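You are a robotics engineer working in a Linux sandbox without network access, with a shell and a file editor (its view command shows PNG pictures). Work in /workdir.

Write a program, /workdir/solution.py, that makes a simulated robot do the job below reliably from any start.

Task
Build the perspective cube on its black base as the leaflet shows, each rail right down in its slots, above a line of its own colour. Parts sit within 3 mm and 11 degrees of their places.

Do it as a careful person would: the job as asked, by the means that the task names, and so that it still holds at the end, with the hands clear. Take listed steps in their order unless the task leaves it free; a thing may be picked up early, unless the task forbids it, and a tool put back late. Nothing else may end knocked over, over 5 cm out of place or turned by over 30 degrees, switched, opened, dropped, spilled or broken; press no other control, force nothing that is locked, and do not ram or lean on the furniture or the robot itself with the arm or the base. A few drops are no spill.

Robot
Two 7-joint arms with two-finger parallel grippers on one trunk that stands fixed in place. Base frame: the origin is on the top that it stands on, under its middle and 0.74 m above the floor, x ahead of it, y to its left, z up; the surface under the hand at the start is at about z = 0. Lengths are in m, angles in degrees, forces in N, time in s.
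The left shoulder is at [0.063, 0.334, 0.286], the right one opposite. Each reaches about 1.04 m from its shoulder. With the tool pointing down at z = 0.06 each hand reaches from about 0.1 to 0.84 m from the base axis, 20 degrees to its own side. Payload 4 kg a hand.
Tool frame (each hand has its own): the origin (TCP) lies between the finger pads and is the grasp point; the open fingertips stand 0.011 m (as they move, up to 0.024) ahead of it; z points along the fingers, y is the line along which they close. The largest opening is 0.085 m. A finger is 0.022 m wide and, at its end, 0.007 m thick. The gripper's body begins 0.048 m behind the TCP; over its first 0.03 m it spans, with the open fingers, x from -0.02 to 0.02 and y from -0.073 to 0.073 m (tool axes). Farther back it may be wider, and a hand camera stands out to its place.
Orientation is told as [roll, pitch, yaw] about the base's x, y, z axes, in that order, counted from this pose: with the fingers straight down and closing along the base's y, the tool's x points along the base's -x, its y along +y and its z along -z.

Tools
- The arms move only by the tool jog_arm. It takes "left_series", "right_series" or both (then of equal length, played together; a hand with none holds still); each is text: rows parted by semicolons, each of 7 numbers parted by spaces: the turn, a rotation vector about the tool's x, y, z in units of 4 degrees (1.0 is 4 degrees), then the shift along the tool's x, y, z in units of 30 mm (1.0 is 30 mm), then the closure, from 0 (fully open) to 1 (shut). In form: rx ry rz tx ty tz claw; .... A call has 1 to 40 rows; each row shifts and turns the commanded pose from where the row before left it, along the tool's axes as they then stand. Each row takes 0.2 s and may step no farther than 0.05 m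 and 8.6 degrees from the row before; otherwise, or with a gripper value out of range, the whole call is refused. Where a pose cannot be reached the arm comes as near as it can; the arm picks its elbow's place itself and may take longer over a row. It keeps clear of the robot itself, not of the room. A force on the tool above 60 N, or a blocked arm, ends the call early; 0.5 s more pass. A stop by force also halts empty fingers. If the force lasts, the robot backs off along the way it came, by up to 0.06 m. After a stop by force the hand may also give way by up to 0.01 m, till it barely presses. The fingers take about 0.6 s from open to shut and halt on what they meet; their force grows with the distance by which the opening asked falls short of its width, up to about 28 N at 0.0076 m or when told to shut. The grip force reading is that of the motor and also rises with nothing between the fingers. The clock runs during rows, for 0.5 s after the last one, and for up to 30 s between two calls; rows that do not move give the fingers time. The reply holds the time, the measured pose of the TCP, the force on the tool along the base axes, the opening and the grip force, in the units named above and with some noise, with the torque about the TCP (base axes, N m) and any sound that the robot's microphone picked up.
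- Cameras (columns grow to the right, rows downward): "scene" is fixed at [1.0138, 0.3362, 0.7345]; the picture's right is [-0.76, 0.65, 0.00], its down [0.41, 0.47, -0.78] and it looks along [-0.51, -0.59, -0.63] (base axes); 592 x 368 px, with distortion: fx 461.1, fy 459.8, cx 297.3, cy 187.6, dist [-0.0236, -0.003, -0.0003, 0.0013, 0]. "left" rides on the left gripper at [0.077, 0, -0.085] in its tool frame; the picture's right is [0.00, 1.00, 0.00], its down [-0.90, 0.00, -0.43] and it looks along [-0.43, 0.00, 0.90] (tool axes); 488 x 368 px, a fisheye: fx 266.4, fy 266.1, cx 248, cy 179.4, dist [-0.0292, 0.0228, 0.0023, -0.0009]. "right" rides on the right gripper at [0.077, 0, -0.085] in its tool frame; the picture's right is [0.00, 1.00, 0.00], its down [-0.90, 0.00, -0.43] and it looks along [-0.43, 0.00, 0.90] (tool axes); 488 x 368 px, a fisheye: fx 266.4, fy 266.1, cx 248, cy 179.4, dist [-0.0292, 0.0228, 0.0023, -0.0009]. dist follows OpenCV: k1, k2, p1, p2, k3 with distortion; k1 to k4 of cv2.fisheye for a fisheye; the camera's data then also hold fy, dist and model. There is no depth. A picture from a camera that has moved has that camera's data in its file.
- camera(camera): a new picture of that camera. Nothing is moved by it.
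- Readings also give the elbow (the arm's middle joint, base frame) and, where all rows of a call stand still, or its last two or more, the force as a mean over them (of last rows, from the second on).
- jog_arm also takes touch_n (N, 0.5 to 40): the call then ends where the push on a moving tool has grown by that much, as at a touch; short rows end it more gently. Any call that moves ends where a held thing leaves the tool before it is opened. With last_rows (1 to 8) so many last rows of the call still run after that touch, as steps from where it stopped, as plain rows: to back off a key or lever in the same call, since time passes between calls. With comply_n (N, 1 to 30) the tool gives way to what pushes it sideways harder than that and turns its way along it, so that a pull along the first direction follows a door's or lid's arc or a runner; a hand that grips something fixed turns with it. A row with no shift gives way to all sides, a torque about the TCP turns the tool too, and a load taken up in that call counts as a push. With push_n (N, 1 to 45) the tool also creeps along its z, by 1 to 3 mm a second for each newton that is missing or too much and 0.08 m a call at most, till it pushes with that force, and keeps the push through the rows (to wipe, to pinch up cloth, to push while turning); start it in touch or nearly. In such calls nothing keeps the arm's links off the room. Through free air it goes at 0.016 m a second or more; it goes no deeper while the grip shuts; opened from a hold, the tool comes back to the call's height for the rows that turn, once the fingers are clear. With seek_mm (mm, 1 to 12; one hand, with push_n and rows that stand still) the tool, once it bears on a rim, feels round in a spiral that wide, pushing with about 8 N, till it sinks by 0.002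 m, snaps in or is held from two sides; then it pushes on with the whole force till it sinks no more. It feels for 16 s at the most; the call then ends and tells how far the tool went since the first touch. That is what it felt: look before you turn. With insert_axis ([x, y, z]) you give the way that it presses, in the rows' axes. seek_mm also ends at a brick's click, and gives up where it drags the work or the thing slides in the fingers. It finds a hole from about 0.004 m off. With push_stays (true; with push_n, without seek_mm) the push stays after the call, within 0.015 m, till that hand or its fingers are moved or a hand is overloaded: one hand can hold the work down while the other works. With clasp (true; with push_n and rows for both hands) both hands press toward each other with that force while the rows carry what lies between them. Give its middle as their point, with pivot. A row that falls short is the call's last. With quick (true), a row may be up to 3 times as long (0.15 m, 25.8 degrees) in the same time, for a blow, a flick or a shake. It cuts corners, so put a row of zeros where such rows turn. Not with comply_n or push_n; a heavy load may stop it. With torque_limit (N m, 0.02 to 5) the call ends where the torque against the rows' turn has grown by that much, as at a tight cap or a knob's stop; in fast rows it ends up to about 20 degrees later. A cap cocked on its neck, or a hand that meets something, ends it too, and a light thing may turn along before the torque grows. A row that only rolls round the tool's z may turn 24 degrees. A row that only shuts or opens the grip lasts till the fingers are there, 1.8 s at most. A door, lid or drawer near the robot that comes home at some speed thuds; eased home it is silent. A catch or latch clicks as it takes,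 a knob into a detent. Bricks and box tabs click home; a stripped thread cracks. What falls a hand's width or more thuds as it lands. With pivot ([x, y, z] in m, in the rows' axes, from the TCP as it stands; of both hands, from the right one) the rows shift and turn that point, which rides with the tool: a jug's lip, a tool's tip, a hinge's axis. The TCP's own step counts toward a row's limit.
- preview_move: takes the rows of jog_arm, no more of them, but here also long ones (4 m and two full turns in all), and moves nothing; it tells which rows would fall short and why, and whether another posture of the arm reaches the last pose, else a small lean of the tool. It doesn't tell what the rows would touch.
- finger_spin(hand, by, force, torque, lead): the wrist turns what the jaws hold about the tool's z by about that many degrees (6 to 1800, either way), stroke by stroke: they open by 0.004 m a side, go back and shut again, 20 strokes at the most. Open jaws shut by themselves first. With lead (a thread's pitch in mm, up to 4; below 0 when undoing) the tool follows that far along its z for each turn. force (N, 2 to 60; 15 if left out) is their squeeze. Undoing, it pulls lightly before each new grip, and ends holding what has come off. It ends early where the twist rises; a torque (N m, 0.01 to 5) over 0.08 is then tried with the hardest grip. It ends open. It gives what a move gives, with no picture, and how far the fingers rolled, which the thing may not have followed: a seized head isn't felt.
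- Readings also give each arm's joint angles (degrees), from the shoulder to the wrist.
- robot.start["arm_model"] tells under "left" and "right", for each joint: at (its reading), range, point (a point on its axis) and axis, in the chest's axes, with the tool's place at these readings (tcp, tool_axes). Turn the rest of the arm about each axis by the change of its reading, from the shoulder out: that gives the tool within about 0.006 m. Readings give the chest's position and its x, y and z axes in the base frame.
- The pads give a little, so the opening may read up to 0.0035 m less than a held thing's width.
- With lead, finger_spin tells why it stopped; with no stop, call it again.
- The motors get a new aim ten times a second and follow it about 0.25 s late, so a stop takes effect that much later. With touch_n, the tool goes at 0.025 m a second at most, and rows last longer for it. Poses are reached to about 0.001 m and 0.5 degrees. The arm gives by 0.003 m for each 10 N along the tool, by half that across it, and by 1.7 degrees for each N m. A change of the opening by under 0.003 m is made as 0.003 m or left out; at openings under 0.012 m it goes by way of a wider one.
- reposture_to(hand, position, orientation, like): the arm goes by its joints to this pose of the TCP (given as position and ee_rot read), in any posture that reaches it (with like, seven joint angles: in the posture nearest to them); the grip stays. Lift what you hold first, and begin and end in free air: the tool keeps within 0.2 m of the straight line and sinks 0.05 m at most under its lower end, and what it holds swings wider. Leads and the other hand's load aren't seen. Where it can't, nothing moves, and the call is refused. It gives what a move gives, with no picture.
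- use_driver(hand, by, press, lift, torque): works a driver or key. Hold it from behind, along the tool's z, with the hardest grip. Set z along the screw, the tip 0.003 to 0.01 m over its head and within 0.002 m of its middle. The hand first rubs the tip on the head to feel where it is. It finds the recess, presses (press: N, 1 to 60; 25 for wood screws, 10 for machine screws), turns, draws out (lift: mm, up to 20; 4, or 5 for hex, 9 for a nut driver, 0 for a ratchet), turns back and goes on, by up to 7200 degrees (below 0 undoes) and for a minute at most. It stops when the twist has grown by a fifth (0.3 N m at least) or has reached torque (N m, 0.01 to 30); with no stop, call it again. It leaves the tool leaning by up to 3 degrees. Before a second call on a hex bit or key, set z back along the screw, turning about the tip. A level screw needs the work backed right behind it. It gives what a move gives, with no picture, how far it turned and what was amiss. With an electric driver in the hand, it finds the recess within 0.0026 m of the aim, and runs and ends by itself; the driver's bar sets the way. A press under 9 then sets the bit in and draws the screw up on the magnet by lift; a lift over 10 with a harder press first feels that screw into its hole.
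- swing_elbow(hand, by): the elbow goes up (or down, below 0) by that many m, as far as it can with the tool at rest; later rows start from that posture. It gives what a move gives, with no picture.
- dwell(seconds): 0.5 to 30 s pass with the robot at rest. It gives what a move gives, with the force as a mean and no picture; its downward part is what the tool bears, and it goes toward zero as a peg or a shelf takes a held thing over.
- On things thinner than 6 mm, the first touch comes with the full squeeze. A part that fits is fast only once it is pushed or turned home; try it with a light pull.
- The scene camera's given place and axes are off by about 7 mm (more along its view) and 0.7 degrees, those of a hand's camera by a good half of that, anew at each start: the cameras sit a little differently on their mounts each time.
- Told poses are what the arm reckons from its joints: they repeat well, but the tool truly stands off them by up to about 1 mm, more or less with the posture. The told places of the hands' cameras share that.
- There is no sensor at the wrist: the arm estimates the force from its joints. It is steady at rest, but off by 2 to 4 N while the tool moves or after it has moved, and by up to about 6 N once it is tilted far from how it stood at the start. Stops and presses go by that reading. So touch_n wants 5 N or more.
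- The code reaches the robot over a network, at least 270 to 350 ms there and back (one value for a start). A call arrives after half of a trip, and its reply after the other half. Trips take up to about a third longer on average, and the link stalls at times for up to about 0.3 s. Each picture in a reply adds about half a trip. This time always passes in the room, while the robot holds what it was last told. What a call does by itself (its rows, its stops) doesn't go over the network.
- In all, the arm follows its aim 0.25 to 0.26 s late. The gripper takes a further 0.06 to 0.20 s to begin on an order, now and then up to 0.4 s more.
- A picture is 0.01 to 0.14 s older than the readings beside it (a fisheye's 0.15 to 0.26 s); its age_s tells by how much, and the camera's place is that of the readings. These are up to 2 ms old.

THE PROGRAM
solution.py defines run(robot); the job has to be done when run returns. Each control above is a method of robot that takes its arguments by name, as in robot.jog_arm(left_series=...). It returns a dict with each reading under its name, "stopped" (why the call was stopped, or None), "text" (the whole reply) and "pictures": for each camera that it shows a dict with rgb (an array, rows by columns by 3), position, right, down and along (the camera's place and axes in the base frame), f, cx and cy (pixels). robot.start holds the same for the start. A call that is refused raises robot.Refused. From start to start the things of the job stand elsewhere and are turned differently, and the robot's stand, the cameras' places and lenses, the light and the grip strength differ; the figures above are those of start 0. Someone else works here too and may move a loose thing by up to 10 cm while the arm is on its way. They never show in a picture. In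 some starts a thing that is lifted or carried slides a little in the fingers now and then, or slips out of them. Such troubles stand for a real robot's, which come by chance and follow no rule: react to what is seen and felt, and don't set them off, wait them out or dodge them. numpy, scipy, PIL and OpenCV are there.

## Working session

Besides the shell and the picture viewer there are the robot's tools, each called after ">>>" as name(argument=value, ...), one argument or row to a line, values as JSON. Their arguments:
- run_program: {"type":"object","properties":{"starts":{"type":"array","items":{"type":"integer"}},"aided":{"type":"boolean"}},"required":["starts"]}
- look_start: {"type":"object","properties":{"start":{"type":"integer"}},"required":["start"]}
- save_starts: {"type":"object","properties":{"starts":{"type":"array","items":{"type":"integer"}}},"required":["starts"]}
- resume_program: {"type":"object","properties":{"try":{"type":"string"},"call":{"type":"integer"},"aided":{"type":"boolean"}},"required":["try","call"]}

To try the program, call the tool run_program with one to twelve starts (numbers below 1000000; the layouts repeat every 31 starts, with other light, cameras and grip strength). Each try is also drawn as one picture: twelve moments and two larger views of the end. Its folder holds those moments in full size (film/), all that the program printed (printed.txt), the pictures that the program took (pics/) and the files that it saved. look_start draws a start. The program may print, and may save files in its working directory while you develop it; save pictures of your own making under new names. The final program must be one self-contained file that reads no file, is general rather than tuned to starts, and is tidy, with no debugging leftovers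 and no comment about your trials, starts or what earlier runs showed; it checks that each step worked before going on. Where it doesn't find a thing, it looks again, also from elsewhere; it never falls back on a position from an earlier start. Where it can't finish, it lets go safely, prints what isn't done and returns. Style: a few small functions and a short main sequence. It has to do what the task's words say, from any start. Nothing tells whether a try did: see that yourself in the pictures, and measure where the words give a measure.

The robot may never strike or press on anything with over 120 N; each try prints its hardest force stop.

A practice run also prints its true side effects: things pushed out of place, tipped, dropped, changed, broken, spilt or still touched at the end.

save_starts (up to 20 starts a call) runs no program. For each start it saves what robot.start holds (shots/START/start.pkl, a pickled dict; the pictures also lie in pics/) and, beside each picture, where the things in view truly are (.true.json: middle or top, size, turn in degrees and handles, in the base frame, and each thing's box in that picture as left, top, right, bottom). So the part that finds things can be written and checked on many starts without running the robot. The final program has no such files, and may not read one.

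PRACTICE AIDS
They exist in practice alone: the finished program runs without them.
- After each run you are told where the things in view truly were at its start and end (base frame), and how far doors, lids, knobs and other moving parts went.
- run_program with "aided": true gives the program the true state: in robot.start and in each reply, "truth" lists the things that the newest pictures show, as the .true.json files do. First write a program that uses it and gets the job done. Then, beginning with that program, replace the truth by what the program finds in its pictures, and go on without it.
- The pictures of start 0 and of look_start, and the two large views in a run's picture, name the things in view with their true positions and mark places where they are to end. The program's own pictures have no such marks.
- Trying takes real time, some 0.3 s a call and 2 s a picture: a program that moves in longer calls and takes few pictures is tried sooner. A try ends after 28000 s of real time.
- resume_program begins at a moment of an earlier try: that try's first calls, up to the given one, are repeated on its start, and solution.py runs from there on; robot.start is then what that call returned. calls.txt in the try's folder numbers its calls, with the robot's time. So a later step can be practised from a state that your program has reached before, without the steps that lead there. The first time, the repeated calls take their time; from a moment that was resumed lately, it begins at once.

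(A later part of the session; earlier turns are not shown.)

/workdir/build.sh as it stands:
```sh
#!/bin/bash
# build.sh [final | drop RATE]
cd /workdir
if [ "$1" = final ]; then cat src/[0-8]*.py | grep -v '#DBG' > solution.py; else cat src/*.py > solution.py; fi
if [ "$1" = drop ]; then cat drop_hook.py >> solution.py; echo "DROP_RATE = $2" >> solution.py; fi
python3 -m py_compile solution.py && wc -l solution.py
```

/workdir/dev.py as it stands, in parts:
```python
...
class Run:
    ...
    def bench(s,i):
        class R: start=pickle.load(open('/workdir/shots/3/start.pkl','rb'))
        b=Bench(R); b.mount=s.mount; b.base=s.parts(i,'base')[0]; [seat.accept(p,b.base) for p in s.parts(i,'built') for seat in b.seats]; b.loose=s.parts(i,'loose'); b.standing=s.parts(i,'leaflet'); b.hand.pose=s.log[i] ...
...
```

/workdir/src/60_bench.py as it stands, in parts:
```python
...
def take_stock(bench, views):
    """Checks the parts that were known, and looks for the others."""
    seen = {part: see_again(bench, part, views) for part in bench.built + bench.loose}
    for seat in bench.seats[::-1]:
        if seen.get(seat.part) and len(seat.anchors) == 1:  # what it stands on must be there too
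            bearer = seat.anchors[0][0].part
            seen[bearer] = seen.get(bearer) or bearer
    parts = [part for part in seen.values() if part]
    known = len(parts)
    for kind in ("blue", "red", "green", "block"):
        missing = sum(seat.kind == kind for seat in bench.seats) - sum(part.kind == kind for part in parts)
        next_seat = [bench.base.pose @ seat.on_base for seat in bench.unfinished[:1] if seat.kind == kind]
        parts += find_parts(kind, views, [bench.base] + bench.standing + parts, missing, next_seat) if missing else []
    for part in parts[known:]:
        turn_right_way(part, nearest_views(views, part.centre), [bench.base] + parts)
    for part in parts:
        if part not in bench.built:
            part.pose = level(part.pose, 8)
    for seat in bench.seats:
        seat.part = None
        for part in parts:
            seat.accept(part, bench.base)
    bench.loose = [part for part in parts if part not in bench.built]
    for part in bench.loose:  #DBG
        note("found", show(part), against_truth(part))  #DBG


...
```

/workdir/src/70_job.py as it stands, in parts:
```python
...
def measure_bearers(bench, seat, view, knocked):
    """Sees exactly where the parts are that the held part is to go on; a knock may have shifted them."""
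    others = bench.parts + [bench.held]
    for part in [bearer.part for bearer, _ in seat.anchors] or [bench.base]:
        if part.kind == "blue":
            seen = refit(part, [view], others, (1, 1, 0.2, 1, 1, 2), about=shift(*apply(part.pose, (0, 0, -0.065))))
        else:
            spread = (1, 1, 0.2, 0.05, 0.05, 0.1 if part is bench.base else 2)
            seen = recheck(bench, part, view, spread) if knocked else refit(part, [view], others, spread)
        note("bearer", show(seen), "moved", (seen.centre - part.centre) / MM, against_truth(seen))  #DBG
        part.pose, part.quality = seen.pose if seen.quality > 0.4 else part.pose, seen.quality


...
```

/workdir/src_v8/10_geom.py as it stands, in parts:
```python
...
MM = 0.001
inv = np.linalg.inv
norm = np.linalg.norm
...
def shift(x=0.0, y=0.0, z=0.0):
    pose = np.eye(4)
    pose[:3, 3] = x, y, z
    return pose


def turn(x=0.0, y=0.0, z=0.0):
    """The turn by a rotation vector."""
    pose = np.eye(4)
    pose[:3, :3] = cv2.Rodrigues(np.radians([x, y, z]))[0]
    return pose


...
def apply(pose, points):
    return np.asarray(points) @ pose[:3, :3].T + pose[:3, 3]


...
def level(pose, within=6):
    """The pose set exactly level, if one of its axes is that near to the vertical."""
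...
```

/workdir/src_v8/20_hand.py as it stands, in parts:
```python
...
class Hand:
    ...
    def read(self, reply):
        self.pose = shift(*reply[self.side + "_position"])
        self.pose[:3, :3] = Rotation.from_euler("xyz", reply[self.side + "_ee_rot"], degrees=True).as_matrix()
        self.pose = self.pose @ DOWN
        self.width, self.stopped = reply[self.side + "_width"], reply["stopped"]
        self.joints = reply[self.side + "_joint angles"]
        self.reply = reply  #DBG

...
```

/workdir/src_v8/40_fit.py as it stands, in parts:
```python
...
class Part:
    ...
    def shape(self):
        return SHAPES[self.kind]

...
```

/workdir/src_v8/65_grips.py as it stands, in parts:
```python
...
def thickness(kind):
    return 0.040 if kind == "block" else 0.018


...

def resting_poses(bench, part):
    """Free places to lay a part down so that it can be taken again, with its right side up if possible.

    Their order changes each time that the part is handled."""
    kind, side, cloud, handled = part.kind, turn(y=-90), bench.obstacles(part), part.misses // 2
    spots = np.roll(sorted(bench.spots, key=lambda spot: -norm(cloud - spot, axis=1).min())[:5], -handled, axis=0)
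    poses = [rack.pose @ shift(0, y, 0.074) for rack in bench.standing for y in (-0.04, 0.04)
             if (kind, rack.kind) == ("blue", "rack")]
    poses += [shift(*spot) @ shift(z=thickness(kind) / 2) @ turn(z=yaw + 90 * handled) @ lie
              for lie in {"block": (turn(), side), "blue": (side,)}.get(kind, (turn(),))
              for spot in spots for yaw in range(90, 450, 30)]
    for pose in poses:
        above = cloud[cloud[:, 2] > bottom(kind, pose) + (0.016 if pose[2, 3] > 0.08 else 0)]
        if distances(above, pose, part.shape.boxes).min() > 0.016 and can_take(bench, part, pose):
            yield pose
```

```bash
cd /workdir && cat > seg.sh <<'EOF'
#!/bin/bash
# seg.sh RUN FROMSEAT TOSEAT KIND
f=runs/$1/notes.txt; a=$(grep -n "^===== $2" $f | head -1 | cut -d: -f1); b=$(grep -n "^===== $3" $f | head -1 | cut -d: -f1); [ -z "$b" ] && b='$'
sed -n "$a,${b}p" $f | grep -v "^jog [0-9]* {} \|swing\|^base again\|^again\|touch_n': 20.*None\|^bearer base" | awk -v k=$4 '/^found/&&$2!=k{next} /^look/{l=$0;next}{if(l)printf "[%s] ",l; l=""; print}' | sed 's/  */ /g; s/J \[.*\] //; s/(right hand).*//' | cut -c1-150
EOF
chmod +x seg.sh; ./seg.sh 032_start153 "post 4" "top block 1" blue | head -42
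```

```text
===== post 4
drag blue [ 353.6 -510.5 24. ] yaw 115.7 tilt 90.0 q0.74 [ -0. -35. 0.] 90.0 clear 14.0
jog 9 {'touch_n': 6} off [ 0.75 -0.03 -8.06] [-0.3 -0. 0.3] w 0.0 F [-0.6, 0.8, 3.1] stopped in row 7 
jog 10 {'push_n': 8} off [-0.8 -0.24 7.8 ] [0.4 0.1 0. ] w 0.0 F [1.1, 6.8, 7.7] None
[look 101] found blue [ 356. -546.5 17.8] yaw 125.5 tilt 90.0 q0.51 
===== post 4
drag blue [ 356. -546.5 17.8] yaw 125.5 tilt 90.0 q0.51 [-17.5 -30.31 0. ] 90.0 clear 12.9
jog 9 {'touch_n': 6} off [ 0.42 0.09 -6.2 ] [ 0. -0.1 0. ] w 0.0 F [0.8, 0.4, 1.0] stopped in row 8 
jog 10 {'push_n': 8} off [-0.21 -2.3 0. ] [ 0.2 0.1 -0.1] w 0.0 F [1.2, 5.8, 9.7] None
[look 111] found blue [ 340.3 -575.5 17.4] yaw 176.4 tilt 90.0 q0.62 
===== post 4
chose blue [ 340.3 -575.5 17.4] yaw 176.4 tilt 90.0 q0.62 cost 20.6 pitch 45 yaw -90 tips [ 1.93 -0. 36.93]
[look 112] pick blue [ 339.6 -561.4 17.5] yaw 102.3 tilt 89.8 q0.81 was blue [ 340.3 -575.5 17.4] yaw 176.4 tilt 90.0 q0.62 
jog 18 {'touch_n': 8} off [-0.59 -0.37 -6.5 ] [ 0.13 -0.09 -0.02] w 28.5 F [-2.0, 1.9, 2.2] stopped in row 18 
SETBACK the fingers did not get hold of the blue part
[look 122] found blue [ 339.6 -563.2 17.2] yaw -177.4 tilt 90.0 q0.71 
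===== post 4
chose blue [ 339.6 -563.2 17.2] yaw -177.4 tilt 90.0 q0.71 cost 24.9 pitch 45 yaw -90 tips [ 1.93 -0. 36.93]
[look 123] pick blue [ 339.6 -562.1 17.6] yaw 120.1 tilt 89.9 q0.83 was blue [ 339.6 -563.2 17.2] yaw -177.4 tilt 90.0 q0.71 
jog 18 {'touch_n': 8} off [-0.38 -0.71 -5.51] [-0.27 0.1 0.05] w 28.2 F [-1.5, 1.6, 2.0] stopped in row 18 
SETBACK the fingers did not get hold of the blue part
[look 133] found blue [ 339.6 -563.1 17. ] yaw 177.3 tilt 90.0 q0.72 
===== post 4
chose blue [ 339.6 -563.1 17. ] yaw 177.3 tilt 90.0 q0.72 cost 28.9 pitch 45 yaw -90 tips [ 1.93 -0. 36.93]
[look 134] pick blue [ 339.7 -561.8 17.5] yaw 113.1 tilt 89.9 q0.83 was blue [ 339.6 -563.1 17. ] yaw 177.3 tilt 90.0 q0.72 
jog 18 {'touch_n': 8} off [ 0.07 -0.34 -6.02] [-0.06 0.02 0.08] w 28.5 F [-1.0, 1.4, 2.0] stopped in row 17 
SETBACK the fingers did not get hold of the blue part
[look 144] found blue [ 339.7 -563.1 17.1] yaw -178.6 tilt 90.0 q0.75 
===== post 4
drag blue [ 339.7 -563.1 17.1] yaw -178.6 tilt 90.0 q0.75 [ 17.5 -30.31 0. ] 90.0 clear 14.0
jog 9 {'touch_n': 6} off [-0.79 0.88 -7.06] [ 0.2 -0.1 0. ] w 0.0 F [-0.6, 1.9, 2.5] stopped in row 7 
jog 10 {'push_n': 8} off [ 0.59 -1. 0.1 ] [ 0.1 -0. -0.1] w 0.0 F [-0.9, 6.2, 5.8] None
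[look 154] found blue [ 358.1 -593.8 17.2] yaw -177.2 tilt 90.0 q0.82 
===== post 4
chose blue [ 358.1 -593.8 17.2] yaw -177.2 tilt 90.0 q0.82 cost 25.6 pitch 45 yaw -90 tips [ 1.93 -0. 36.93]
[look 155] pick blue [ 357.6 -592.8 17.9] yaw 118.7 tilt 89.9 q0.76 was blue [ 358.1 -593.8 17.2] yaw -177.2 tilt 90.0 q0.82 
jog 18 {'touch_n': 8} off [-0.1 -0.06 0.2 ] [ 0.06 -0.36 -0.04] w 28.2 F [-2.2, 1.3, 1.6] None
HEARD heard: thud
DROPPED post 4 row 26 at [ 0.31 -0.33 0.34]
SETBACK practice drop
[look 165] found blue [ 257.8 -328.2 38.9] yaw -125.5 tilt 64.6 q0.74 
===== post 4
```

```bash
cd /workdir && python3 - <<'EOF'
def sub(f,a,b):
    s=open('src/'+f).read(); assert s.count(a)==1,(f,a,s.count(a)); open('src/'+f,'w').write(s.replace(a,b))
sub('60_bench.py','''        if part not in bench.built:
            part.pose = level(part.pose, 8)
''','''        flat = level(part.pose, 8)
        if part not in bench.built and apply(flat - part.pose, part.shape.cloud)[:, 2].max() < 3.5 * MM:
            part.pose = flat
''')
sub('70_job.py','''        part.pose, part.quality = seen.pose if seen.quality > 0.4 else part.pose, seen.quality
''','''        part.quality = seen.quality
        if seen.quality > np.interp(norm(seen.centre - part.centre), (0.5 * MM, 3 * MM), (0.4, 0.6)):
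            part.pose = seen.pose
''')
sub('65_grips.py','''    poses += [shift(*spot) @ shift(z=thickness(kind) / 2) @ turn(z=yaw + 90 * handled) @ lie
              for lie in {"block": (turn(), side), "blue": (side,)}.get(kind, (turn(),))
              for spot in spots for yaw in range(90, 450, 30)]
    for pose in poses:
''','''    lying = [shift(*spot) @ shift(z=thickness(kind) / 2) @ turn(z=yaw + 90 * handled) @ lie
             for lie in {"block": (turn(), side), "blue": (side,)}.get(kind, (turn(),))
             for spot in spots for yaw in range(90, 450, 30)]
    for pose in poses + [pose for pose in lying if on_tray(bench, apply(pose, part.shape.cloud))]:
''')
sub('65_grips.py','''def resting_poses(''','''def on_tray(bench, points):
    """Whether points keep to the area in which the parts lay at first, and so are clear of the tray's rim."""
    spots, points = (apply(inv(bench.base.pose), cloud)[:, :2] for cloud in (bench.spots, points))
    return (np.abs(points - points.clip(spots.min(axis=0), spots.max(axis=0))) < 0.03).all()


def resting_poses(''')
EOF
cat sim.py | head -40; cat t41.py | head -50
```

```text
# offline planning check on all layouts, with true places and an ideal arm
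exec(open('dev.py').read())
import json
notes=[]
def note(*a): notes.append(' '.join(map(str,a)))
def layout(s):
    T={}
    for f in glob.glob(f'shots/{s}/pics/*.true.json'):
        for t in json.load(open(f))['things']: T[tuple(t['centre'])]=t
    T=list(T.values()); K={v:k for k,v in NAME.items()}
    class R: start=pickle.load(open(f'shots/{s}/start.pkl','rb'))
    b=Bench(R); G=[t for t in T if t['name']=='green rail']
    bx=max(t['centre'][0] for t in G)-.155; by=np.median([t['centre'][1] for t in G])-.235
    b.base=Part('base',shift(bx,by,.027))
    b.loose=[Part(K[t['name']],shift(*t['centre'])@turn(z=t['yaw'])) for t in T]+[Part('blue',shift(bx-.095,by+y,.092)) for y in(-.27,-.19,.19,.27)]
    b.standing=find_racks([p for p in b.loose if p.kind=='blue'])+[Part('leaflet',shift(bx-.285,by-.31,.129)@turn(y=-31))]
    b.spots=[np.r_[p.centre[:2],TRAY_TOP] for p in b.loose if p.kind in('red','green')]
    b.hand.pose=b.hand.from_polar(0,.35,.32)
    return b
def step(b,seat):
    h=b.hand; tg=seat.pose(b.base); c=choose(b,[p for p in b.loose if p.kind==seat.kind],tg,ALIKE[seat.kind])
    if not c: return 'NOGRIP'
    part,way,grip=c; h.opening=h.width=thickness(seat.kind)+PLAY
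    try:
        r=b.route(h.pose,part.pose@way@grip@shift(z=-HOVER)); h.pose=shift(z=.035)@part.pose@way@grip
        b.loose.remove(part); b.held=part; b.in_hand=inv(way@grip); h.opening=0; h.width=thickness(seat.kind)
        tool=tg@grip; back=-unit(tool[:3,0]*(1,1,0))*(0.01 if len(seat.anchors)==2 else .025)
        r2=b.route(h.pose,shift(*back[:2],seat.depth+.025)@tool)
    except Setback as e:
        return 'NOWAY'+str(bool(b.held))
    finally:
        if part in b.loose: b.loose.remove(part)
        b.held=None; part.pose=tg; seat.part=part; h.pose=shift(z=HOVER)@tg@grip
    n=notes[-1].split(); return '%s/%s'%(n[n.index('cost')+1],n[n.index('pitch')+1])
if __name__=='__main__':
  for s in map(int,sys.argv[1:]):
    b=layout(s); t=time.time(); out=[]
    for seat in b.seats:
        r=step(b,seat); out.append(r)
        if r=='NOGRIP': break
exec(open('sim.py').read().split("if __name__")[0])
def ring(h,p): return h.from_polar(*np.clip(h.to_polar(p)[:4],(-180,.33,.36,30),(180,.33,.36,330)))
import types
def why(b,start,goal):
    hand,cloud=b.hand,b.obstacles(); opening=max(hand.opening,hand.width)
    print('   WHY',hand.to_polar(start),round(hand.margin(start)),hand.to_polar(goal),round(hand.margin(goal)),[round(1000*b.room(p,opening,cloud,b.held)) for p in (start,goal)])
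    for height in np.arange(max(start[2,3],goal[2,3]),0.48,0.03):
        first,second=b.raised(start,height),b.raised(goal,height)
        print('     %.2f'%height,hand.to_polar(first)[[1,5]],hand.to_polar(second)[[1,5]],[(round(min(hand.margin(p) for p in hand.path(a,c,pace=.4))),round(1000*min(b.room(p,opening,cloud,b.held) for p in hand.path(a,c,pace=.4)))) for a,c in ((start,first),(first,second),(second,goal))])
real_route=Bench.route
def route(b,s,g):
    try: return real_route(b,s,g)
    except Setback:
        why(b,s,g); raise
Bench.route=route
def carry(b,part,way,grip,target,depth,rail,roll=False):
    h=b.hand; h.opening=h.width=thickness(part.kind)+PLAY
    hover=part.pose@way@grip@shift(z=-HOVER); part.misses+=2
    try: b.route(ring(h,hover),hover)
    except Setback: return 'NOWAY-to'
    here=shift(z=.035)@part.pose@way@grip
    b.loose.remove(part); b.held=part; b.in_hand=inv(way@grip); h.opening=0; h.width=thickness(part.kind)
    err=None
    try:
        if roll:
            lying=max(SPUN[part.kind], key=lambda w:(b.in_hand@w)[0,0]-(b.in_hand@w)[2,2])
            mid=shift(0.45,-0.15,0.35)@turn(z=-90)@inv(b.in_hand@lying); b.route(here,mid); here=mid
        tool=target@grip; back=-unit(tool[:3,0]*(1,1,0))*(0.01 if rail else .025)
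        b.route(here,shift(*back[:2],depth+.025)@tool)
    except Setback: err='NOWAY-held'
    b.held=None; b.loose.append(part)
    if err: return err
    part.pose=target@inv(way) if not roll else target
    h.opening=h.width=thickness(part.kind)+2*PLAY
    out=shift(z=HOVER)@tool
    try: b.route(out,ring(h,out))
    except Setback: return 'NOWAY-back'
rng=np.random.default_rng(int(sys.argv[1]))
for n in range(int(sys.argv[2])):
    s=int(rng.integers(0,31))
    if not glob.glob(f'shots/{s}/start.pkl'): continue
    b=layout(s); b.spots=[np.r_[p.centre[:2],TRAY_TOP] for p in b.loose if p.kind!='blue']; k=int(rng.integers(0,20))
    for seat in b.seats[:k]:
        c=[p for p in b.loose if p.kind==seat.kind]
        if not c: break
        p=c[rng.integers(len(c))]; b.loose.remove(p); p.pose=seat.pose(b.base); seat.part=p
    seat=b.empty_seats[0]; c=[p for p in b.loose if p.kind==seat.kind]
    if not c: continue
    part=c[0]; b.loose=[p for p in b.loose if p.kind!=part.kind]
    while True:
```

```bash
cd /workdir && sed -n 50,90p t41.py; sed -i 's/empty_seats/unfinished/' t41.py; (OMP_NUM_THREADS=1 timeout 540 python3 t41.py 11 70 > a.txt 2>&1 &  OMP_NUM_THREADS=1 timeout 540 python3 t41.py 12 70 > b.txt 2>&1; wait); cat a.txt b.txt | wc -l; grep -h blue a.txt b.txt | cut -c1-150
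```

```text
    while True:
        xy=b.base.centre[:2]+rng.uniform((-.22,-.45),(.22,.45))
        on=np.abs(xy-b.base.centre[:2]).max()
        if .11<on<.15: continue
        ways=CUBE_TURNS if part.kind=='block' else [turn(y=90)] if part.kind=='blue' else [turn(),turn(x=90)]
        part.pose=shift(*xy,(.027 if on<.12 else .009)+thickness(part.kind)/2)@turn(z=rng.uniform(0,360))@ways[rng.integers(len(ways))]
        if distances(b.obstacles(b.base),part.pose,part.shape.boxes).min()>.001 and (on<.12 or distances(b.obstacles(),part.pose,part.shape.boxes).min()>.001): break
    b.loose.append(part); hist=[]; t=time.time(); first=show(part)
    for it in range(6):
        tg=seat.pose(b.base); c=choose(b,[part],tg,ALIKE[seat.kind])
        if c:
            e=carry(b,*c,tg,seat.depth,len(seat.anchors)==2); hist.append(e or 'SEATED'); break
        for rest in resting_poses(b,part):
            c=choose(b,[part],rest,SPUN[part.kind])
            if c: break
        if not c: hist.append('DRAG'); break
        roll=part.kind in ("red","green") and abs(c[1][2,2])<0.5 and c[2][2,2]<-0.9
        e=carry(b,*c,rest,.014,False,roll); hist.append(e or 'moved'+'R'*int(roll))
        if e: break
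    print(s,seat.name,first[:-6],'rel',np.round((xy-b.base.centre[:2])*1000),hist,'%.0fs'%(time.time()-t),flush=True)
140
28 post 3 blue [ 430.3 -555.2   18. ] yaw -71.2 tilt 90.0 rel [  40. -238.] ['SEATED'] 1s
0 post 2 blue [ 564.1 -692.8   18. ] yaw -70.2 tilt 90.0 rel [ 174. -426.] ['SEATED'] 0s
18 post 3 blue [233.6 163.5  18. ] yaw -21.2 tilt 90.0 rel [-106.  430.] ['SEATED'] 1s
15 post 3 blue [141.7 131.9  18. ] yaw 51.8 tilt 90.0 rel [-148.  449.] ['moved', 'SEATED'] 3s
26 post 4 blue [ 374.6 -722.6   18. ] yaw -71.3 tilt 90.0 rel [ -15. -406.] ['moved', 'SEATED'] 4s
8 post 3 blue [238.2 -47.7  18. ] yaw -77.8 tilt 90.0 rel [-152.  269.] ['SEATED'] 1s
21 post 4 blue [ 457.8 -669.5   18. ] yaw -44.7 tilt 90.0 rel [ 168. -353.] ['moved', 'SEATED'] 3s
24 post 2 blue [  75.  -233.8   18. ] yaw -169.0 tilt 90.0 rel [-215.   83.] ['SEATED'] 1s
28 post 1 blue [581.9  -4.4  18. ] yaw 139.5 tilt 90.0 rel [192. 313.] ['moved', 'SEATED'] 3s
27 post 2 blue [ 497.1 -687.8   18. ] yaw 36.7 tilt 90.0 rel [ 207. -371.] ['SEATED'] 1s
19 post 4 blue [ 541.  -726.1   18. ] yaw -40.1 tilt 90.0 rel [ 151. -409.] ['moved', 'SEATED'] 3s
9 post 4 blue [ 228.5 -224.9   18. ] yaw 110.1 tilt 90.0 rel [-162.   92.] ['SEATED'] 1s
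27 post 1 blue [ 103.5 -161.2   18. ] yaw -98.3 tilt 90.0 rel [-186.  156.] ['DRAG'] 1s
15 post 4 blue [ 254.3 -696.1   18. ] yaw 23.9 tilt 90.0 rel [ -36. -379.] ['moved', 'SEATED'] 4s
7 post 4 blue [ 268.8 -737.3   18. ] yaw -19.0 tilt 90.0 rel [ -21. -420.] ['moved', 'SEATED'] 3s
3 post 1 blue [172.7  10.6  18. ] yaw -72.5 tilt 90.0 rel [-217.  328.] ['SEATED'] 0s
21 post 3 blue [ 495.9 -478.1   18. ] yaw -44.4 tilt 90.0 rel [ 206. -161.] ['moved', 'SEATED'] 3s
0 post 2 blue [ 541.  -397.2   18. ] yaw -162.2 tilt 90.0 rel [ 151. -130.] ['SEATED'] 0s
0 post 2 blue [576.   75.2  18. ] yaw 23.2 tilt 90.0 rel [186. 342.] ['moved', 'SEATED'] 3s
3 post 1 blue [ 548.2 -285.1   18. ] yaw -80.8 tilt 90.0 rel [158.  32.] ['moved', 'SEATED'] 6s
30 post 2 blue [185.5  73.4  18. ] yaw 32.6 tilt 90.0 rel [-205.  390.] ['SEATED'] 1s
21 post 2 blue [ 127.3 -506.9   18. ] yaw 88.0 tilt 90.0 rel [-163. -190.] ['SEATED'] 1s
4 post 2 blue [164.4  -0.6  18. ] yaw -56.9 tilt 90.0 rel [-176.  316.] ['SEATED'] 1s
29 post 4 blue [514.6   9.1  18. ] yaw 127.8 tilt 90.0 rel [125. 326.] ['SEATED'] 1s
28 post 2 blue [341.8 100.5  18. ] yaw 98.6 tilt 90.0 rel [-48. 418.] ['SEATED'] 1s
26 post 1 blue [ 562.6 -457.2   18. ] yaw 13.4 tilt 90.0 rel [ 173. -140.] ['moved', 'SEATED'] 3s
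9 post 4 blue [ 311.8 -650.7   18. ] yaw -31.6 tilt 90.0 rel [ -78. -334.] ['moved', 'SEATED'] 3s
6 post 2 blue [ 603.9 -583.    18. ] yaw -72.0 tilt 90.0 rel [ 214. -266.] ['SEATED'] 1s
18 post 3 blue [ 439.2 -695.4   18. ] yaw 16.5 tilt 90.0 rel [  99. -428.] ['SEATED'] 1s
0 post 2 blue [180.1 -46.4  18. ] yaw -64.8 tilt 90.0 rel [-210.  221.] ['SEATED'] 1s
8 post 1 blue [ 207.  -158.8   18. ] yaw -130.1 tilt 90.0 rel [-183.  158.] ['SEATED'] 0s
30 post 2 blue [ 607.8 -412.3   18. ] yaw 131.6 tilt 90.0 rel [218. -95.] ['SEATED'] 1s
14 post 1 blue [ 179.6 -256.1   18. ] yaw 116.4 tilt 90.0 rel [-210.   61.] ['SEATED'] 0s
26 post 4 blue [ 580.5 -329.5   18. ] yaw 64.6 tilt 90.0 rel [191. -12.] ['moved', 'SEATED'] 4s
```

```bash
cd /workdir && grep -hv "SEATED" a.txt b.txt | cut -c1-150; ./build.sh && cp -r src src_v9
```

```text
16 top red rail 1 red [ 101.4 -718.9   18. ] yaw 79.0 tilt 90.0 rel [-189. -402.] ['DRAG'] 18s
27 post 1 blue [ 103.5 -161.2   18. ] yaw -98.3 tilt 90.0 rel [-186.  156.] ['DRAG'] 1s
8 bottom block 3 block [ 235.9 -386.7   29. ] yaw 105.4 tilt 90.0 rel [-154.  -70.] ['DRAG'] 26s
29 bottom block 4 block [ 233.7 -519.2   29. ] yaw 177.2 tilt 90.0 rel [-156. -202.] ['DRAG'] 29s
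1420 solution.py
```

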